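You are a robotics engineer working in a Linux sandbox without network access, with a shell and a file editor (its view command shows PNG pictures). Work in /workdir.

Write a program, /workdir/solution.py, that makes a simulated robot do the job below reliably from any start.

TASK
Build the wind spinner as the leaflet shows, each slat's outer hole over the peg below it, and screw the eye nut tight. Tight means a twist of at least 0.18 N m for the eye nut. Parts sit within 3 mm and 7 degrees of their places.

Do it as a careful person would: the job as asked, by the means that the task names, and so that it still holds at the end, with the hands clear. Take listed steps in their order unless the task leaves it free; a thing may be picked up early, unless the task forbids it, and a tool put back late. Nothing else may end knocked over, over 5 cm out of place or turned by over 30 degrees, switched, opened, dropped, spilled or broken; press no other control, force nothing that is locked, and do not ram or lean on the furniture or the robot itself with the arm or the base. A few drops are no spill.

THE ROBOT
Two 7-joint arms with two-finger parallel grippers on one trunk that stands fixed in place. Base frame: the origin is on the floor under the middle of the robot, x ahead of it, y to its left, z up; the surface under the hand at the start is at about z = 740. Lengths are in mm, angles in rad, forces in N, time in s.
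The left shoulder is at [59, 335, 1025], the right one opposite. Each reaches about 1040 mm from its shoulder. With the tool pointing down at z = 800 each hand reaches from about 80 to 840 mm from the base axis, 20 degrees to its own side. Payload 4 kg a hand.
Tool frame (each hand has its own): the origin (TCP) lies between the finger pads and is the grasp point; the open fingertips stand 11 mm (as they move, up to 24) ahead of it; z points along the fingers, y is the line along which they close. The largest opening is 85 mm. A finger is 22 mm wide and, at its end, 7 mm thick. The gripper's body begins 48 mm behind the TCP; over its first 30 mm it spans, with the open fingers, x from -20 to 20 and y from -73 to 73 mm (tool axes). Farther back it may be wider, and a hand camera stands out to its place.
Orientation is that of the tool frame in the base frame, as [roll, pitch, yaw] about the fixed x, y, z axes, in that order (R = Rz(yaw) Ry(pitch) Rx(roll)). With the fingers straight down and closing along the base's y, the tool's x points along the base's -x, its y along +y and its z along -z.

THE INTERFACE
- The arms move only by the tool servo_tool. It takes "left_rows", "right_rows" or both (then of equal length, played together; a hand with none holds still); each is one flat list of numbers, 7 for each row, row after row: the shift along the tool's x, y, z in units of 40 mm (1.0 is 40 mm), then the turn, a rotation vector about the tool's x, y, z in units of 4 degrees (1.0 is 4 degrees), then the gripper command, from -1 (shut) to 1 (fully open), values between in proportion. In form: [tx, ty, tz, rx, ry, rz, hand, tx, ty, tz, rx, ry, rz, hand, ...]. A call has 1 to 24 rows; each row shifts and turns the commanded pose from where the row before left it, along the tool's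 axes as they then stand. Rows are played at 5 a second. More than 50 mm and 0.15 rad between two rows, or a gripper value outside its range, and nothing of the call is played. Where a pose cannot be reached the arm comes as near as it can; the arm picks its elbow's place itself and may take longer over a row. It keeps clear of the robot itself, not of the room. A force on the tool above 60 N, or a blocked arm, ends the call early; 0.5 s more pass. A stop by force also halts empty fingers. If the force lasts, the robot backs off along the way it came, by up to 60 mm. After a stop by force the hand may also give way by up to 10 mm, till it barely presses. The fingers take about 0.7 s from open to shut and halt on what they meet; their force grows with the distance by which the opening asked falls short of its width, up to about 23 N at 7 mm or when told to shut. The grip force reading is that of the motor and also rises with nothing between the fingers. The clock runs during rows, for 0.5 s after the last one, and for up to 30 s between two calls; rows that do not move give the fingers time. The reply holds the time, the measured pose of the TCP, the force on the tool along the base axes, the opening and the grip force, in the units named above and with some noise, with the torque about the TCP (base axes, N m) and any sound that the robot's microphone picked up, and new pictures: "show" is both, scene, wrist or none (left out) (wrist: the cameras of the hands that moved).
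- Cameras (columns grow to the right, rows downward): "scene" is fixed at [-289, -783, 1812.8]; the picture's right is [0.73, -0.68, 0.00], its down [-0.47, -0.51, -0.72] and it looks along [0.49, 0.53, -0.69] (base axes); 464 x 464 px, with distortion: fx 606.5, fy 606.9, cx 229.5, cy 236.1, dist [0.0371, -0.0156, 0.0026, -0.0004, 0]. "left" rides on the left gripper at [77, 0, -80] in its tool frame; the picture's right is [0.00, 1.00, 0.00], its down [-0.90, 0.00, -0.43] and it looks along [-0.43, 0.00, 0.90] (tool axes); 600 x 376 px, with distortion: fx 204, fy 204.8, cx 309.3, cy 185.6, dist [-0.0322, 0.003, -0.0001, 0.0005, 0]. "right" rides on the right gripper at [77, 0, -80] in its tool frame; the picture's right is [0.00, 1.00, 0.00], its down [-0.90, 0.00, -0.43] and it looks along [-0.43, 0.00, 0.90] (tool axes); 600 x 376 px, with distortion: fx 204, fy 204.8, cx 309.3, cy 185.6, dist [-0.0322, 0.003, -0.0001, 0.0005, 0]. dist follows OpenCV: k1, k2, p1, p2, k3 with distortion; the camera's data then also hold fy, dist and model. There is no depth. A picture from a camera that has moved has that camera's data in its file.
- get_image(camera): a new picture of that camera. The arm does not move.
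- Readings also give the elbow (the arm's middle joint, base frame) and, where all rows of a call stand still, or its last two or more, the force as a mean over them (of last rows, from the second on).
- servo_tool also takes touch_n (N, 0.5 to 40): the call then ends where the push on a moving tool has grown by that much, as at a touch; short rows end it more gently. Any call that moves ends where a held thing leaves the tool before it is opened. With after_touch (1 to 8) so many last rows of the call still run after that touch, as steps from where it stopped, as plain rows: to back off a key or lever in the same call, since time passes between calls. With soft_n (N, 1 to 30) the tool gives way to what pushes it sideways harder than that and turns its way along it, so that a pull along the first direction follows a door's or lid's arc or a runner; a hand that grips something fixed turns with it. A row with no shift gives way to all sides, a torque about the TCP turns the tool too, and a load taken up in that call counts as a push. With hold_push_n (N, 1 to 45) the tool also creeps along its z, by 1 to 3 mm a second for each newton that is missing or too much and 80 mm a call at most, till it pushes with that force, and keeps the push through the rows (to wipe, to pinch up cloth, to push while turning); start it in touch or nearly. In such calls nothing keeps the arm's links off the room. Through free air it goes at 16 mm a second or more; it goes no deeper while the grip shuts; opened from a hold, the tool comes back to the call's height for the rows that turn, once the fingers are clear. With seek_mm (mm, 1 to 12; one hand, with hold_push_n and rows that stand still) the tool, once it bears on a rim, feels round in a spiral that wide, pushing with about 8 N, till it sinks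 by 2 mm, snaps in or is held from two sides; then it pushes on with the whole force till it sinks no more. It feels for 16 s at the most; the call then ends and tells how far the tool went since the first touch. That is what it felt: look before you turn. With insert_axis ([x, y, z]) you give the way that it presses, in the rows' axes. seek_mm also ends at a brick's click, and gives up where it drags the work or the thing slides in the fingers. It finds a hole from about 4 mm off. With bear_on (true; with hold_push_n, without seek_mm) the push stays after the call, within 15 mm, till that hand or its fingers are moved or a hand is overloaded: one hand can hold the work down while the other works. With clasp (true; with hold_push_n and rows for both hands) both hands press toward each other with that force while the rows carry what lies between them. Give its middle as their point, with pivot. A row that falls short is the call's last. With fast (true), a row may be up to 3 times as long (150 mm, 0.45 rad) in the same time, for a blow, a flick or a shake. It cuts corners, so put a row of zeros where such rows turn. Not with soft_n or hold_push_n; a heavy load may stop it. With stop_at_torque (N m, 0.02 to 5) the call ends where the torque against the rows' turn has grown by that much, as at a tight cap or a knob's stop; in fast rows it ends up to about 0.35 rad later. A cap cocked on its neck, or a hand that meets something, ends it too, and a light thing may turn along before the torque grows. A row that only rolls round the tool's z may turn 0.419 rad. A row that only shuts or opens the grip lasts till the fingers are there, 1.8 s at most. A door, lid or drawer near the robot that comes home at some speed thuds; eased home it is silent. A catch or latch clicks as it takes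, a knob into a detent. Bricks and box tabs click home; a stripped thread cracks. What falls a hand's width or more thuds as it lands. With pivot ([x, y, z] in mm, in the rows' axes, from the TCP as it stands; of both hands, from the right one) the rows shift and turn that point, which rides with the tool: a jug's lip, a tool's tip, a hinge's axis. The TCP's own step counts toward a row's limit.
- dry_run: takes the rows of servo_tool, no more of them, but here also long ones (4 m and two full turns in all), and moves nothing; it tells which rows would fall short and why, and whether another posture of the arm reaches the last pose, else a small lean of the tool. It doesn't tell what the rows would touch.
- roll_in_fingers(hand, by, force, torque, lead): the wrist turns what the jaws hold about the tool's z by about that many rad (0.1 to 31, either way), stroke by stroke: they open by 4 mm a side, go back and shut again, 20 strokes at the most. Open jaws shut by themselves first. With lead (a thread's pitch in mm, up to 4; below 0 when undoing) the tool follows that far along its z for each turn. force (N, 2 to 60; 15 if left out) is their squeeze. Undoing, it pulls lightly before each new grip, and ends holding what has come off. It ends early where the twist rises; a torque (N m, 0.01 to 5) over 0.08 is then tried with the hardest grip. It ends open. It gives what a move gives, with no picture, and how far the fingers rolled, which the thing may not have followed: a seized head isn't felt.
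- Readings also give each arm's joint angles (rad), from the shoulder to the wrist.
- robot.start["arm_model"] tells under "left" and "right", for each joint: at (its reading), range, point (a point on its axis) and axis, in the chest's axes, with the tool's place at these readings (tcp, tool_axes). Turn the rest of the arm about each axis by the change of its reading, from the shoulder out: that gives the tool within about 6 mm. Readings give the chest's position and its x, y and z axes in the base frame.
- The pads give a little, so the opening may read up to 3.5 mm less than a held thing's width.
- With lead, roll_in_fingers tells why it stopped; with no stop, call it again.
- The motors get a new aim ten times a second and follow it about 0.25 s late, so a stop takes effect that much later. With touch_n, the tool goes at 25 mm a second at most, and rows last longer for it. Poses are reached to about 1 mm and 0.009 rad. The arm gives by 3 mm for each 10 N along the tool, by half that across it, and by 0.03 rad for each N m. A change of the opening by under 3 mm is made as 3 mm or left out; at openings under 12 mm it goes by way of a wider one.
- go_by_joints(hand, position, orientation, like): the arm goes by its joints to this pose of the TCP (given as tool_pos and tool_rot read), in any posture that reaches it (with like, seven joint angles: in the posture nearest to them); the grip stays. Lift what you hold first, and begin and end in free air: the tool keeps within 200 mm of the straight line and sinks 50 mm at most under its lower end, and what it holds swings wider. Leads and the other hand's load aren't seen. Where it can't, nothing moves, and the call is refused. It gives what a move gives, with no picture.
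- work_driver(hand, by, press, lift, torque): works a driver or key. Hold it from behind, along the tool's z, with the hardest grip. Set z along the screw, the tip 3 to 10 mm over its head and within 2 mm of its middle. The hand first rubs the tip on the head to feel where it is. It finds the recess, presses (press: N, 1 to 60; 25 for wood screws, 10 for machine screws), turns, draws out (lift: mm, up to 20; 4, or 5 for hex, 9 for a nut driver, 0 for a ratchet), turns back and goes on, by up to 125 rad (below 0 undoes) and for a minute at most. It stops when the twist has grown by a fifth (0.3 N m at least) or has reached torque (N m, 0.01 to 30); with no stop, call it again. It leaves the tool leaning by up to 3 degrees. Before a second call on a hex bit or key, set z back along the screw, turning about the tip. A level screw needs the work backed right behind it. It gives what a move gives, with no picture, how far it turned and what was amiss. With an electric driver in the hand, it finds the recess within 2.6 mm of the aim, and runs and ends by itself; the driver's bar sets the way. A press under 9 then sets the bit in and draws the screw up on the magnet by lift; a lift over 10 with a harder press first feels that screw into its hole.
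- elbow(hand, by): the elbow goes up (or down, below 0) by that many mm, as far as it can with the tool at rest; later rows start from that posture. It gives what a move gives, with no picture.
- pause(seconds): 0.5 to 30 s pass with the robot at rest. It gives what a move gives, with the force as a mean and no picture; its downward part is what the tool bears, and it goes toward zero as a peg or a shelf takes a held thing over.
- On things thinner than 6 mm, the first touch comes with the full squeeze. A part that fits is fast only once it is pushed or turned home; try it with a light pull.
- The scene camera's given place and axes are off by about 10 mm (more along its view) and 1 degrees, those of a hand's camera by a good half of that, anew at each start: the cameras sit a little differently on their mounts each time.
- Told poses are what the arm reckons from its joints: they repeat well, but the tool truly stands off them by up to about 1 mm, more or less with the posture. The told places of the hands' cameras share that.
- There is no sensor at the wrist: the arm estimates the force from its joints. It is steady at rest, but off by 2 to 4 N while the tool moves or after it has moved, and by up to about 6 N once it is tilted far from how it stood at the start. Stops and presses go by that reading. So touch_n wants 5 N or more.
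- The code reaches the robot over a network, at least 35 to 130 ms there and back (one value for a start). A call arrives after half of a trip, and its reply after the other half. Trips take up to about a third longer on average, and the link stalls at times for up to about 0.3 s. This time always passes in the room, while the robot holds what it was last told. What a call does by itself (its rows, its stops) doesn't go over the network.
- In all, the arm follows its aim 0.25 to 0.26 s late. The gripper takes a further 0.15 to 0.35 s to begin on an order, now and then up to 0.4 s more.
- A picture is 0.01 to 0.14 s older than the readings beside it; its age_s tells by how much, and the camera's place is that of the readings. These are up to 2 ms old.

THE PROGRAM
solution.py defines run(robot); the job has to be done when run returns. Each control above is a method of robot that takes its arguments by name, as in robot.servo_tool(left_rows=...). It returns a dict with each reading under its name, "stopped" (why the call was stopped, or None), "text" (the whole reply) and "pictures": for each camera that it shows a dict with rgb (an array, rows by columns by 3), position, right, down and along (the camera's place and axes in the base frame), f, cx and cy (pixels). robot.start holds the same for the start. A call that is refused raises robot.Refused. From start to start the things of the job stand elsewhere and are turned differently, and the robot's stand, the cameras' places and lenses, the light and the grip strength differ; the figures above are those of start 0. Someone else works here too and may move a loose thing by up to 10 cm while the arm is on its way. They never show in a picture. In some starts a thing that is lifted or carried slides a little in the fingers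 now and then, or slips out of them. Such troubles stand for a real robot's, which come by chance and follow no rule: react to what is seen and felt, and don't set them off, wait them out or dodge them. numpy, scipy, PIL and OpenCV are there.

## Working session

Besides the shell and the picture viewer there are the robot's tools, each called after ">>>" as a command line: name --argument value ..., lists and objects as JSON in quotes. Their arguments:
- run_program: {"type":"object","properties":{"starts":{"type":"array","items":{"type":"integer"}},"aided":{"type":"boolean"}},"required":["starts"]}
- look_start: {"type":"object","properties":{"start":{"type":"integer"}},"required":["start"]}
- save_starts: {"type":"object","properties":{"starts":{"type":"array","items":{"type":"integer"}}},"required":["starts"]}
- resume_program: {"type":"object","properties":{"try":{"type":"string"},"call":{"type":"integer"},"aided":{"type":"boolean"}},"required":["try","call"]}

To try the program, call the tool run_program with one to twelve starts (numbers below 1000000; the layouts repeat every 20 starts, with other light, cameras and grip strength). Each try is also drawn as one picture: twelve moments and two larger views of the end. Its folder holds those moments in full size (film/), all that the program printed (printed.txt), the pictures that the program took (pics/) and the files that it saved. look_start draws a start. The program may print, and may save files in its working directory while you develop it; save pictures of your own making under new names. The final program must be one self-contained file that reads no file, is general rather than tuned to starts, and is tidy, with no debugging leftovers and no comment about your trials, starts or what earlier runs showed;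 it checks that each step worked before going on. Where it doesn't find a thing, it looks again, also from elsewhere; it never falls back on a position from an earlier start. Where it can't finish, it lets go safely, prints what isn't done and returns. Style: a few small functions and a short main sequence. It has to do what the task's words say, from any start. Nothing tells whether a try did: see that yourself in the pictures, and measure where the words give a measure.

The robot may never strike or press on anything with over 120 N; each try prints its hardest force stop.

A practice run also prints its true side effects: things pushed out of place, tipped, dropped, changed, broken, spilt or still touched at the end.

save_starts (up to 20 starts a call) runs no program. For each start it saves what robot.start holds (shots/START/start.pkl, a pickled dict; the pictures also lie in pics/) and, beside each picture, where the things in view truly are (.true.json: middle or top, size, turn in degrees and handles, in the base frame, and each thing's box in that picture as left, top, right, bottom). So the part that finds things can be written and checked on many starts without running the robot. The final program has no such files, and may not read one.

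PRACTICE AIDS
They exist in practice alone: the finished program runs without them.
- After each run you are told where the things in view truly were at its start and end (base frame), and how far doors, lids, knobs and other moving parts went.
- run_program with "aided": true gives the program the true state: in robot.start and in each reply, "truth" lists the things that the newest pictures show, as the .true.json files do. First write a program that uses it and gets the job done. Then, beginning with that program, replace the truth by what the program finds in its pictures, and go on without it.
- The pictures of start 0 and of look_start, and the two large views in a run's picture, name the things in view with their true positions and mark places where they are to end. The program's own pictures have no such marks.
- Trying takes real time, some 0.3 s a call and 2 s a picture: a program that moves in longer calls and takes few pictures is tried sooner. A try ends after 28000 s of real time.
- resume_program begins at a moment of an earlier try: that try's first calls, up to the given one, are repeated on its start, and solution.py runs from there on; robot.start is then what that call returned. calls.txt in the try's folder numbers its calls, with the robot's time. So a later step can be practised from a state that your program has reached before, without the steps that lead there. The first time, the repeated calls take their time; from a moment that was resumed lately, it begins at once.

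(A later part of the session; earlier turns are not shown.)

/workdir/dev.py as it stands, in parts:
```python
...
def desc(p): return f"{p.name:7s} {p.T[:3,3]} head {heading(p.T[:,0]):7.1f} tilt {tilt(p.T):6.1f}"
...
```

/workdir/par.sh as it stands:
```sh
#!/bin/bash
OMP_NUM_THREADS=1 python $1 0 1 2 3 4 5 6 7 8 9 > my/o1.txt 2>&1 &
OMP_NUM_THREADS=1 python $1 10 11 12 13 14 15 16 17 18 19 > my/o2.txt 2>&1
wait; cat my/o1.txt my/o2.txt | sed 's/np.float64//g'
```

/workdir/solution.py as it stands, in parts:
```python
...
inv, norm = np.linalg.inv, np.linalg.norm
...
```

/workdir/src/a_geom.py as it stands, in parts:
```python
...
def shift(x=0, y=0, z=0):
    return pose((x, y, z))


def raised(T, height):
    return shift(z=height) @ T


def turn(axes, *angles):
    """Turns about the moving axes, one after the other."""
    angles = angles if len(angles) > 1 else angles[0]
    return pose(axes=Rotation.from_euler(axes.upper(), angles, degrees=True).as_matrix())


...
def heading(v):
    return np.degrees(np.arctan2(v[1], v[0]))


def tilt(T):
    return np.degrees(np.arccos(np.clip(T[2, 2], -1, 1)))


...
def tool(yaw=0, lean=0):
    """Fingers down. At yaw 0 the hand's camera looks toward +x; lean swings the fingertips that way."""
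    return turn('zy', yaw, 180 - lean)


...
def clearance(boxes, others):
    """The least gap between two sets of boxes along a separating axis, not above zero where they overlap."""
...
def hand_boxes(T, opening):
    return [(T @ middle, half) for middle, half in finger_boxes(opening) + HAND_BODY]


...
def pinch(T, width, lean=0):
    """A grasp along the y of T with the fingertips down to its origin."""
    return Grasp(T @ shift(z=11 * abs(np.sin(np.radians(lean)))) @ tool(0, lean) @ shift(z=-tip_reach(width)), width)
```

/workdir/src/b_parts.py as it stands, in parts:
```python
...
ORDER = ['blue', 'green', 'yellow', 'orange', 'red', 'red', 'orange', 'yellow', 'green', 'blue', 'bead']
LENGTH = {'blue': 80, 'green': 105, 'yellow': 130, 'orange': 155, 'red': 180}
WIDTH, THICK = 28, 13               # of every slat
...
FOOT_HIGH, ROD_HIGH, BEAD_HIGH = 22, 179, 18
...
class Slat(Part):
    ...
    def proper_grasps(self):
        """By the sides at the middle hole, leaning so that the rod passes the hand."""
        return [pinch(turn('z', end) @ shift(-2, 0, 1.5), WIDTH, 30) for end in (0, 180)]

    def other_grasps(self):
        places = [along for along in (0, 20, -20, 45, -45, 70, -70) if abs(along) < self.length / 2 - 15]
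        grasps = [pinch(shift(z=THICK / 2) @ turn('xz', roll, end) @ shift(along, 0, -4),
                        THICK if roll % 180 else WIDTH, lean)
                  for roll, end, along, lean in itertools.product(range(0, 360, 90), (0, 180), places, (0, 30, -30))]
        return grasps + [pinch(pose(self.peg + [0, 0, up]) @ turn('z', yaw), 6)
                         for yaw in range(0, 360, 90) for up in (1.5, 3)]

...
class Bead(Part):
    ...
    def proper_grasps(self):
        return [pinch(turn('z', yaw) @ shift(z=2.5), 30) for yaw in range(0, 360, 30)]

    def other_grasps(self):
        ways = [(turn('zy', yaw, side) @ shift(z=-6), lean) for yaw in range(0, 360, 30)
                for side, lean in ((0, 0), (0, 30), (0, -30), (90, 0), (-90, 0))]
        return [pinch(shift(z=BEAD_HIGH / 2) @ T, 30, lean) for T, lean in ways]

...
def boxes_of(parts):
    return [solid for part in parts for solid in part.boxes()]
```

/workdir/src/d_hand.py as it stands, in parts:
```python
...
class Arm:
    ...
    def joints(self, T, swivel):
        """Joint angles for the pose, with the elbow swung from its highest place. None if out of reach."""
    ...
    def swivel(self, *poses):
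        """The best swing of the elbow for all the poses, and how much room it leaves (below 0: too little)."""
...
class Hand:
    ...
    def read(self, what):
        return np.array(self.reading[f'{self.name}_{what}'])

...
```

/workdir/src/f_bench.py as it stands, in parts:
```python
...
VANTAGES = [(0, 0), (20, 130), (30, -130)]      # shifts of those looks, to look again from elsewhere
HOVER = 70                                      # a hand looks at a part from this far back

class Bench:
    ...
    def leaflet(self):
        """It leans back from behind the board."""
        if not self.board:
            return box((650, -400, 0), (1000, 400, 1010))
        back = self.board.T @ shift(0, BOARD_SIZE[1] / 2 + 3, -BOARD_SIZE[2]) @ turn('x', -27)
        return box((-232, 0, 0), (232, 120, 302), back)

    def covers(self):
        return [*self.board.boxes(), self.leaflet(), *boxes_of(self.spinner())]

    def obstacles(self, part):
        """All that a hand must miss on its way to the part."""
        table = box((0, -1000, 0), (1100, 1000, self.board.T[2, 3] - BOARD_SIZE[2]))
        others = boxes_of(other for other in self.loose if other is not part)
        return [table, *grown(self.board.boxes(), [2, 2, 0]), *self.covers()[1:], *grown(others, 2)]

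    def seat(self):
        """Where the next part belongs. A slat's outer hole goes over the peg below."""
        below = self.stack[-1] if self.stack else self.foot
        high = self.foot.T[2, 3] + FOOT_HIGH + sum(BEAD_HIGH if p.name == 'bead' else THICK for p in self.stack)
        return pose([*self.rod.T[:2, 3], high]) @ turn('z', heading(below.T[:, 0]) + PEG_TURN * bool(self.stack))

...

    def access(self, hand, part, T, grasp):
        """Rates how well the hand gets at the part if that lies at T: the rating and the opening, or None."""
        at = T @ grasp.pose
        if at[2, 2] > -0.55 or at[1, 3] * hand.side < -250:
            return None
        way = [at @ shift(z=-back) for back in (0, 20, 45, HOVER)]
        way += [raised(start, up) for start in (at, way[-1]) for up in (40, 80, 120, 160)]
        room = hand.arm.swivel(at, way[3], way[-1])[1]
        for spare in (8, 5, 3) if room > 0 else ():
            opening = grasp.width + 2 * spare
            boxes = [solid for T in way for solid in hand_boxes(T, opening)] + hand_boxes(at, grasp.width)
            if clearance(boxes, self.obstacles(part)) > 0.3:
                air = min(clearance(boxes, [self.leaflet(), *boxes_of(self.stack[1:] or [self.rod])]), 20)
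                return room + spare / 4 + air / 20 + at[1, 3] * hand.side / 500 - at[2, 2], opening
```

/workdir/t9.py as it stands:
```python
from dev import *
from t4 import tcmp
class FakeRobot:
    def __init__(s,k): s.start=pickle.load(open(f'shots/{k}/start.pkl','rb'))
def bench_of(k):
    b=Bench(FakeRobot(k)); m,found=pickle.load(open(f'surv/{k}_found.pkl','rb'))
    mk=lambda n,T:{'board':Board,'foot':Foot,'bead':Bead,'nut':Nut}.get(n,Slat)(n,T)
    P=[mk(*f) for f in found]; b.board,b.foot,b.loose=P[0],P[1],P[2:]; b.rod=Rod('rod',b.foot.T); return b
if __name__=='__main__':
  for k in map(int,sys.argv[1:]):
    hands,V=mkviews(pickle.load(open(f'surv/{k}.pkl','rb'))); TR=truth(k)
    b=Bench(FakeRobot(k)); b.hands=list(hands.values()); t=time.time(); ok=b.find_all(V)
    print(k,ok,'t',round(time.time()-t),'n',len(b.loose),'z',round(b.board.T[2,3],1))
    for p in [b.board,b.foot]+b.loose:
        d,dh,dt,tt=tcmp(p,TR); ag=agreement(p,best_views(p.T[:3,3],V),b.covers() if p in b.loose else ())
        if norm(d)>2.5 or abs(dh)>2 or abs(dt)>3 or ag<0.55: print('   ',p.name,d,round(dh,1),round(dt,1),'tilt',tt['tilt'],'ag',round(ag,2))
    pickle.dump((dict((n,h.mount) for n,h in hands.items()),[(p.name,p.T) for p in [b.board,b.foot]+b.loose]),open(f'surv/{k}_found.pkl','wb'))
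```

```bash
cd /workdir && cat > t11.py <<'E'
from t9 import *
def why(b,h,p,T,g):
    at=T@g.pose
    if at[2,2]>-0.55: return 'lean'
    if at[1,3]*h.side<-250: return 'side'
    way = [at @ shift(z=-back) for back in (0, 20, 45, HOVER)]
    way += [raised(start, up) for start in (at, way[-1]) for up in (40, 80, 120, 160)]
    room = h.arm.swivel(at, way[3], way[-1])[1]
    boxes = [solid for T in way for solid in hand_boxes(T, g.width+6)] + hand_boxes(at, g.width)
    O=b.obstacles(p); c=[clearance(boxes,[o]) for o in O]; i=int(np.argmin(c))
    nm=['table','board','leaflet'][i] if i<3 else 'spinner' if i<2+len(b.covers())-1 else 'loose'
    return f'room {room:.1f} {nm} {c[i]:.1f}'
def goals(b,name):
    S=b.seat()
    return [S] if name in LENGTH else [S@turn('z',a) for a in range(0,360,30)]
if __name__=='__main__':
 for k in map(int,sys.argv[1:]):
    b=bench_of(k); print(k,'foot',desc(b.foot),'board',b.board.T[:2,3])
    for name in ORDER:
        opts=[]
        for p in [p for p in b.loose if p.name==name]:
            for h in b.hands:
                for g in p.proper_grasps():
                    a=b.access(h,p,p.T,g)
                    if a:
                        c=next((c for c in (b.access(h,p,S,g) for S in goals(b,name)) if c),None)
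                        if c: opts.append((a[0]+c[0],len(opts),p))
        if opts: p=max(opts)[2]
        else:
            p=[p for p in b.loose if p.name==name][0]; print('  ',desc(p),'seat',round(heading(b.seat()[:,0])))
            for h in b.hands:
                for g in p.proper_grasps()[:2]: 
                  if why(b,h,p,p.T,g)!='side': print('       ',h.name,why(b,h,p,p.T,g),'|',why(b,h,p,b.seat(),g))
        p.T=b.seat(); b.loose.remove(p); b.stack.append(p)
E
OMP_NUM_THREADS=1 python t11.py 0 3 5 8 11 7 18
```

```text
0 foot foot    [388.09 -34.06 754.58] head   -94.4 tilt    0.0 board [387.51 -80.22]
   orange  [ 450.16 -448.08  754.58] head   170.1 tilt    0.0 seat 26
        right room -0.1 board 1.5 | room 0.9 spinner 1.5
        right room -1.8 board 1.5 | room -4.1 spinner 1.5
   yellow  [326.95 170.03 754.58] head    90.0 tilt    0.0 seat -134
        left room 1.0 spinner -8.4 | room 1.0 spinner 1.5
        left room -0.0 board 1.5 | room 1.0 spinner 1.5
        right room 1.0 spinner -8.4 | room -1.0 spinner 1.5
        right room -1.0 board 1.5 | room 1.0 spinner 1.5
   green   [ 267.5  -338.8   754.58] head   -90.0 tilt    0.0 seat 66
        right room -0.2 board 1.5 | room 1.0 spinner 1.5
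        right room 0.2 board 1.5 | room -5.5 spinner 1.5
   blue    [309.97 306.89 754.58] head   -67.0 tilt    0.0 seat -94
        left room -1.6 board 1.5 | room 1.0 spinner 1.5
        left room 1.0 board 1.5 | room -1.0 spinner 1.5
3 foot foot    [398.33 193.1  754.07] head     7.3 tilt    0.0 board [385.77  71.84]
   red     [564.9  437.12 739.07] head    95.7 tilt    0.0 seat -73
        left room 1.0 leaflet -28.4 | room 1.0 spinner 1.5
        left room 1.0 board -8.6 | room 0.5 spinner 1.5
   orange  [249.31 288.36 754.07] head   -98.5 tilt    0.0 seat 127
        left room -0.7 board 1.5 | room -1.1 spinner 1.5
        left room -0.1 board 1.5 | room -0.0 spinner 1.5
   yellow  [385.47 316.36 754.07] head   -52.8 tilt    0.0 seat -33
        left room -0.5 board 1.5 | room -0.9 spinner 1.5
        left room 1.0 spinner -37.6 | room -2.0 spinner 1.5
   green   [ 266.14 -188.71  754.07] head   -89.8 tilt    0.0 seat 167
        left room 1.0 board 1.5 | room -2.4 spinner 1.5
        left room -1.0 board 1.5 | room -0.7 spinner 1.5
        right room 1.0 board 1.5 | room -1.0 spinner 1.5
        right room -2.3 board 1.5 | room 1.0 spinner 1.5
5 foot foot    [515.92 -79.25 753.57] head    89.5 tilt    0.0 board [486.16 -79.99]
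   yellow  [561.37 338.23 738.57] head     2.2 tilt    0.0 seat 49
        left room 1.0 board -8.9 | room -1.0 spinner 1.5
        left room -1.0 board -8.5 | room -3.9 spinner 1.5
   bead    [606.58 119.98 753.57] head     0.0 tilt    0.0 seat -71
        left room 1.0 board 2.5 | room -1.0 spinner 2.5
        left room 1.0 board 2.5 | room -1.0 spinner 2.5
        right room -1.0 board 2.5 | room 0.6 spinner 2.5
        right room -1.0 board 2.5 | room 0.6 spinner 2.5
8 foot foot    [408.27 119.13 754.35] head   -98.0 tilt    0.0 board [386.79  69.28]
   red     [334.65 290.79 754.35] head   -81.7 tilt    0.0 seat -178
        left room 0.6 board 1.5 | room -1.5 spinner 1.5
        left room 1.0 spinner -30.2 | room 1.0 spinner 1.5
   orange  [266.66 339.65 754.35] head    90.0 tilt    0.0 seat 22
        left room -0.2 board 1.5 | room 1.0 spinner 1.5
        left room 0.2 board 1.5 | room -0.2 spinner 1.5
11 foot foot    [397.11 135.59 754.19] head  -104.1 tilt    0.0 board [380.6  57.1]
   red     [379.02 317.39 754.19] head   -89.6 tilt    0.0 seat -24
        left room 1.0 board 1.5 | room -1.0 spinner 1.5
        left room 1.0 spinner -20.7 | room -1.5 spinner 1.5
   orange  [258.88 326.52 754.19] head    90.3 tilt    0.0 seat 16
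        left room -0.1 board 1.5 | room 1.0 spinner 1.5
        left room -0.4 board 1.5 | room -0.5 spinner 1.5
7 foot foot    [376.71  28.97 754.14] head   169.0 tilt    0.0 board [436.12  20.05]
   green   [471.09 411.13 754.15] head   175.0 tilt    0.0 seat -31
        left room -0.2 board 1.5 | room 1.0 spinner 1.5
        left room -0.9 board 1.5 | room -1.0 spinner 1.5
18 foot foot    [415.97 -27.75 754.17] head  -127.7 tilt    0.0 board [436.75 -79.09]
   green   [535.95 189.79 754.17] head  -160.3 tilt    0.0 seat 32
        left room -1.6 board 1.5 | room 1.0 spinner 1.5
        left room 1.0 board 1.5 | room -0.2 spinner 1.5
        right room -1.0 board 1.5 | room 0.9 spinner 1.5
        right room 1.0 board 1.5 | room -1.0 spinner 1.5
```

```bash
cd /workdir && OMP_NUM_THREADS=1 python - <<'E'
from t9 import *
b=bench_of(0); h=b.hands[0]; print(h.arm.range.T, h.arm.links, h.arm.shoulder)
for (x,y) in [(260,330),(330,300),(390,180),(500,400),(400,0),(400,-200),(560,200),(620,300)]:
    print((x,y))
    for z in (783,):
      o=''
      for yaw in range(0,360,30):
        at=shift(x,y,z)@tool(yaw,30); P=[at,at@shift(z=-70),raised(at@shift(z=-70),160)]
        sw,room=h.arm.swivel(*P); J=[h.arm.joints(T,sw) for T in P]
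        if any(q is None for q in J): o+=f' {yaw}:far'; continue
        r=np.minimum(J-h.arm.range[:,0]-[0,0,0,.3,0,0,0],h.arm.range[:,1]-J).min(0)/[0.3, 0.1, 0.3, 0.08, 0.3, 0.12, 0.3]
        o+=f' {yaw}:{room:.1f}'+(f'(j{r.argmin()+1},{sw})' if room<0.5 else '')
      print('   ',o)
E
```

```text
[[-3.05 -2.2  -3.05  0.03 -3.05 -2.04 -3.05]
 [ 3.05  2.2   3.05  2.53  3.05  2.04  3.05]] [420.83 314.49 309.5 ] [  60.   330.1 1025. ]
(260, 330)
     0:far 30:far 60:-3.5(j4,0) 90:-0.6(j4,0) 120:1.0 150:1.0 180:1.0 210:1.0 240:1.0 270:-0.6(j4,0) 300:-3.5(j4,0) 330:far
(330, 300)
     0:-6.6(j4,0) 30:-3.8(j4,0) 60:-0.6(j4,0) 90:1.0 120:1.0 150:1.0 180:1.0 210:1.0 240:1.0 270:1.0 300:-1.9(j4,0) 330:-5.2(j4,0)
(390, 180)
     0:-1.8(j4,0) 30:1.0 60:1.0 90:1.0 120:1.0 150:1.0 180:1.0 210:1.0 240:1.0 270:1.0 300:-0.7(j4,0) 330:-3.0(j4,0)
(500, 400)
     0:0.2(j4,20) 30:0.9 60:1.0 90:1.0 120:1.0 150:0.5(j6,0) 180:-0.7(j6,0) 210:-0.4(j6,0) 240:1.0 270:1.0 300:1.0 330:1.0
(400, 0)
     0:1.0 30:1.0 60:1.0 90:0.5 120:-1.5(j6,0) 150:-1.5(j6,0) 180:0.4(j6,-20) 210:1.0 240:1.0 270:1.0 300:0.9 330:1.0
(400, -200)
     0:1.0 30:1.0 60:far 90:far 120:far 150:far 180:far 210:1.0 240:1.0 270:1.0 300:1.0 330:1.0
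(560, 200)
     0:1.0 30:1.0 60:1.0 90:1.0 120:-1.0(j6,0) 150:far 180:far 210:-1.0(j6,0) 240:1.0 270:1.0 300:1.0 330:1.0
(620, 300)
     0:1.0 30:1.0 60:1.0 90:1.0 120:-1.4(j6,0) 150:far 180:far 210:far 240:-0.2(j6,-20) 270:1.0 300:1.0 330:1.0
```

```bash
cd /workdir && python - <<'E'
p='src/b_parts.py'; s=open(p).read()
s=s.replace('''        return [pinch(turn('z', end) @ shift(-2, 0, 1.5), WIDTH, 30) for end in (0, 180)]''','''        return [pinch(turn('z', end) @ shift(-2, 0, 1.5), WIDTH, lean) for end in (0, 180) for lean in (30, 20, 0)]''')
s=s.replace('''        grasps = [pinch(shift(z=THICK / 2) @ turn('xz', roll, end) @ shift(along, 0, -4),
                        THICK if roll % 180 else WIDTH, lean)
                  for roll, end, along, lean in itertools.product(range(0, 360, 90), (0, 180), places, (0, 30, -30))]
''','''        ways = itertools.product(range(0, 360, 90), (0, 180), places, ((-4, 0), (-4, 30), (-4, -30), (-1, 0), (2, 0)))
        grasps = [pinch(shift(z=THICK / 2) @ turn('xz', roll, end) @ shift(along, 0, z), THICK if roll % 180 else WIDTH, lean)
                  for roll, end, along, (z, lean) in ways]
''')
open(p,'w').write(s)
p='src/f_bench.py'; s=open(p).read()
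a=s.index("    def access(")
s=s[:a]+'''    def access(self, hand, part, T, grasp, later=()):
        """Rates how well the hand gets at the part and away with it, if that lies at T and the later boxes stand.

        Gives the rating and the opening to use, or None.
        """
        at = T @ grasp.pose
        if at[2, 2] > -0.55 or at[1, 3] * hand.side < -250:
            return None
        way = [at @ shift(z=-back) for back in (0, 20, 45, HOVER)]
        way += [raised(start, share * max(CRUISE - start[2, 3], 0)) for start in (at, way[-1]) for share in SHARES]
        room = hand.arm.swivel(at, way[3], way[-1])[1]
        tall = [self.leaflet(), *self.rod.boxes(), *boxes_of(self.stack[1:]), *later]
        lifted = boxes_of(part.at(raised(T, up)) for up in range(10, ROD_HIGH, 12))
        if room < -0.5 or norm(T[:2, 3] - self.rod.T[:2, 3]) > 8 and clearance(lifted, tall) < 3:
            return None
        for spare in (8, 5, 3):
            opening = grasp.width + 2 * spare
            boxes = [solid for P in way for solid in hand_boxes(P, opening)] + hand_boxes(at, grasp.width)
            if clearance(boxes, [*self.obstacles(part), *later]) > 0.3:
                air = min(clearance(boxes, tall), 20)
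                return room + spare / 4 + air / 20 + at[1, 3] * hand.side / 500 - at[2, 2], opening
'''
s=s.replace('''HOVER = 70 ''','''CRUISE, SHARES = 990, (0.25, 0.5, 0.75, 1)       # the height of travel, and steps on the way up to it
HOVER = 70 ''')
open(p,'w').write(s)
s=open('t11.py').read()
s=s.replace("[raised(start, up) for start in (at, way[-1]) for up in (40, 80, 120, 160)]","[raised(start, share * max(CRUISE - start[2, 3], 0)) for start in (at, way[-1]) for share in SHARES]").replace("proper_grasps()[:2]","proper_grasps()[:6]")
open('t11.py','w').write(s)
s=open('t10.py').read()
s=s.replace("for p in [p for p in b.loose if p.name==name]:","for p in [min((p for p in b.loose if p.name==name),key=lambda p:norm(p.T[:2,3]-b.rod.T[:2,3]))]:").replace("            p=[p for p in b.loose if p.name==name][0]\n","")
open('t10.py','w').write(s)
E
./par.sh t10.py
```

```text
0: bR gL yL oL rL rR oR yR gR bL bL <nut t104 other 0 lift 6>  9
1: bR gR yR oL rR rL oR yL gL <blue t0 other 4 lift 348> bL <nut t104 other 10 lift 41>  10
2: bR(10,16) gR yL oL rR rL oR yR gL <blue t157 other 0 lift 321> bL <nut t104 other 12 lift 51>  9
3: bL gL <yellow t0 other 46 lift 23> oL <red t0 other 18 lift 127> rL oL yR gL bL bL <nut t132 other 4 lift 90>  17
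4: bL gL yL oL rR rL oR yR gR bR bL <nut t107 other 0 lift 12>  10
5: bR gR yR oR rL rR oL <yellow t0 other 4 lift 341> gL bL bL <nut t106 other 0 lift -6>  10
6: bR gR yR oR rR rL oL yL gL bL(6,16) bL <nut t105 other 0 lift 5>  7
7: bR gR yL oL rL rR oR yR gL bL bL <nut t106 other 3 lift 39>  9
8: bR gL yR oL rL rR oR yL gR bL bL <nut t106 other 0 lift 31>  9
9: bL gR yR oL rL rR oR yL gL bR bL <nut t133 other 2 lift 70>  10
10: bR gR yR oR rR rL oL yL gL <blue t0 other 8 lift 304> bL <nut t107 other 2 lift 18>  11
11: bL gL yL oL rL rR oR yR gL bR bL <nut t104 other 0 lift 26>  8
12: bL <green t0 other 0 lift 68> yL oL(10,16) rL rR oR yR gR bR bL <nut t105 other 12 lift 99>  6
13: bL gL yL oL <red t0 other 0 lift 1> rR oR yR gR bR bL <nut t106 other 10 lift 91>  12
14: bR gL yL oL rL rR oR yR gR bL bL <nut t106 other 2 lift 25>  9
15: bR gR yL oR rR rL oL yR gL bL bL <nut t132 other 2 lift 61>  8
16: bR gL yR oL rL rR oR <yellow t35 other 0 lift 311> gR <blue t18 other 4 lift 193> bL <nut t105 other 0 lift 18>  11
17: bR gR yL oL rL rR oR yR gL bL bL <nut t108 other 16 lift 112>  8
18: bR gL <yellow t0 other 98 lift 79> oR rL rR oR yR gR bL bL <nut t107 other 8 lift 130>  12
19: bR gR yL oL rR rL oR yR <green t32 other 0 lift 230> bL bL <nut t104 other 14 lift 53>  9
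```

```bash
cd /workdir && cat > t12.py <<'E'
from t11 import *
import collections
for k,name,sel in [(2,'blue',lambda p:tilt(p.T)>90),(16,'yellow',lambda p:tilt(p.T)>20),(19,'green',lambda p:tilt(p.T)>20),(12,'green',None),(13,'red',None),(1,'blue',lambda p:p.T[2,3]<745),(10,'blue',lambda p:p.T[2,3]<745)]:
    b=bench_of(k); P=[p for p in b.loose if p.name==name]
    p=[p for p in P if sel(p)][0] if sel else min(P,key=lambda p:norm(p.T[:2,3]-b.rod.T[:2,3]))
    print(k,desc(p),'rod',b.rod.T[:2,3],'board',b.board.T[:2,3]); print(p.T[:3,:3].T)
    h=b.hands[int(p.T[1,3]<0)]
    c=collections.Counter()
    for g in p.proper_grasps()+p.other_grasps():
        w=why(b,h,p,p.T,g)
        if w!='lean': c[w]+=1
    print('  ',sorted(c.items(),key=lambda x:-float(x[0].split()[-1]))[:14])
E
OMP_NUM_THREADS=1 python t12.py
```

```text
2 blue    [454.76 392.59 757.11] head     2.0 tilt  157.3 rod [429.27 -27.6 ] board [485.12 -28.2 ]
[[ 1.    0.03 -0.01]
 [ 0.03 -0.92 -0.39]
 [-0.02  0.39 -0.92]]
   [('room 0.9 board -5.4', 1), ('room -0.6 board -5.4', 1), ('room 1.0 board -5.4', 1), ('room -0.0 board -5.4', 1), ('room 0.9 board -5.5', 2), ('room 1.0 board -5.5', 2), ('room -1.2 board -5.6', 2), ('room -0.5 board -6.0', 1), ('room 0.4 board -6.0', 1), ('room 1.0 board -6.1', 6), ('room -1.9 board -6.2', 2), ('room -0.1 board -6.6', 1), ('room 0.9 board -6.6', 1), ('room 1.0 board -6.7', 6)]
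16 yellow  [629.77 491.24 747.09] head   -33.6 tilt   34.8 rod [475.35 129.67] board [485.7  69.3]
[[ 0.83 -0.55 -0.  ]
 [ 0.45  0.69 -0.57]
 [ 0.32  0.47  0.82]]
   [('room -1.0 table 19.3', 2), ('room -1.0 table 18.0', 2), ('room -1.0 table 17.8', 2), ('room -1.0 table 16.6', 2), ('room -1.0 table 1.3', 2), ('room -1.0 table 1.2', 4), ('room -1.0 table 1.1', 4), ('room -1.0 table -1.2', 2), ('room -1.0 table -1.3', 6), ('room -1.0 table -1.4', 2), ('room -1.0 table -3.7', 6), ('room 1.0 table -3.7', 4), ('room -1.0 table -3.8', 10), ('room 1.0 table -3.8', 2)]
19 green   [611.23 423.86 746.35] head   -87.1 tilt   32.1 rod [377.51  93.17] board [436.68  69.84]
[[ 0.05 -1.    0.01]
 [ 0.85  0.04 -0.53]
 [ 0.53  0.04  0.85]]
   [('room -1.0 board 14.1', 2), ('room -1.0 board 14.0', 2), ('room -1.0 board 12.6', 2), ('room -1.0 board 12.5', 2), ('room -1.0 table 1.4', 2), ('room -1.0 table 1.2', 2), ('room -1.0 table 1.0', 2), ('room -1.0 table -1.1', 2), ('room -1.0 table -1.3', 2), ('room -1.0 table -1.5', 2), ('room -1.0 table -3.7', 4), ('room -1.0 table -3.9', 4), ('room -1.0 table -4.1', 4), ('room -1.0 table -4.7', 2)]
12 green   [630.43 270.94 754.34] head   178.9 tilt    0.0 rod [484.81 169.38] board [480.98  23.77]
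[[-1.    0.02  0.  ]
 [-0.02 -1.   -0.  ]
 [ 0.   -0.    1.  ]]
   [('room 0.6 loose 8.3', 1), ('room 0.6 board 5.5', 1), ('room 0.4 leaflet 5.4', 2), ('room 0.8 loose 4.1', 1), ('room 0.6 board 2.5', 1), ('room 1.0 loose 2.2', 2), ('room 1.0 loose 1.8', 2), ('room 1.0 leaflet 1.7', 2), ('room 0.8 loose 1.6', 2), ('room 1.0 board 1.5', 2), ('room 0.7 board 1.5', 1), ('room 1.0 leaflet 1.5', 1), ('room 1.0 leaflet 1.0', 2), ('room 1.0 leaflet 0.9', 1)]
13 red     [385.8  281.02 754.32] head   -89.9 tilt    0.0 rod [411.04 112.97] board [386.27  21.16]
[[ 0. -1.  0.]
 [ 1.  0. -0.]
 [ 0.  0.  1.]]
   [('room 1.0 board 16.0', 4), ('room 1.0 board 14.5', 4), ('room 1.0 board 8.5', 13), ('room 1.0 board 5.5', 13), ('room 1.0 board 2.5', 33), ('room 1.0 spinner 1.9', 3), ('room 1.0 board 1.5', 5), ('room 1.0 spinner -10.8', 1), ('room 1.0 spinner -14.2', 1), ('room 1.0 spinner -29.1', 4), ('room 1.0 spinner -30.1', 3)]
1 blue    [574.68 384.92 739.21] head    -3.9 tilt    0.0 rod [424.25 -56.57] board [435.07 -30.86]
[[ 1.   -0.07 -0.  ]
 [ 0.07  1.   -0.  ]
 [ 0.    0.    1.  ]]
   [('room 0.9 board 1.0', 1), ('room 1.0 board 1.0', 3), ('room 0.9 board -0.5', 1), ('room 1.0 board -0.5', 3), ('room 1.0 board -6.5', 6), ('room -1.0 board -7.8', 2), ('room 1.0 board -8.9', 4), ('room 1.0 board -9.4', 2), ('room 1.0 board -10.1', 2), ('room 1.0 board -10.2', 2), ('room -1.0 board -10.6', 2), ('room 1.0 board -11.3', 1), ('room 1.0 board -11.4', 3), ('room 0.9 board -11.4', 1)]
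10 blue    [612.42 464.29 738.73] head    94.6 tilt    0.0 rod [396.4  34.4] board [435.39  71.19]
[[-0.08  1.    0.  ]
 [-1.   -0.08  0.  ]
 [ 0.   -0.    1.  ]]
   [('room 1.0 board 12.9', 2), ('room 0.7 board 12.9', 2), ('room 1.0 board 10.7', 4), ('room 1.0 board -0.2', 2), ('room 1.0 board -1.9', 6), ('room 1.0 board -5.9', 2), ('room 1.0 board -6.5', 2), ('room 1.0 board -6.6', 2), ('room 1.0 board -8.6', 1), ('room 1.0 board -8.7', 4), ('room 1.0 board -8.9', 2), ('room 1.0 board -9.2', 2), ('room 1.0 board -10.1', 1), ('room 1.0 board -10.2', 2)]
```

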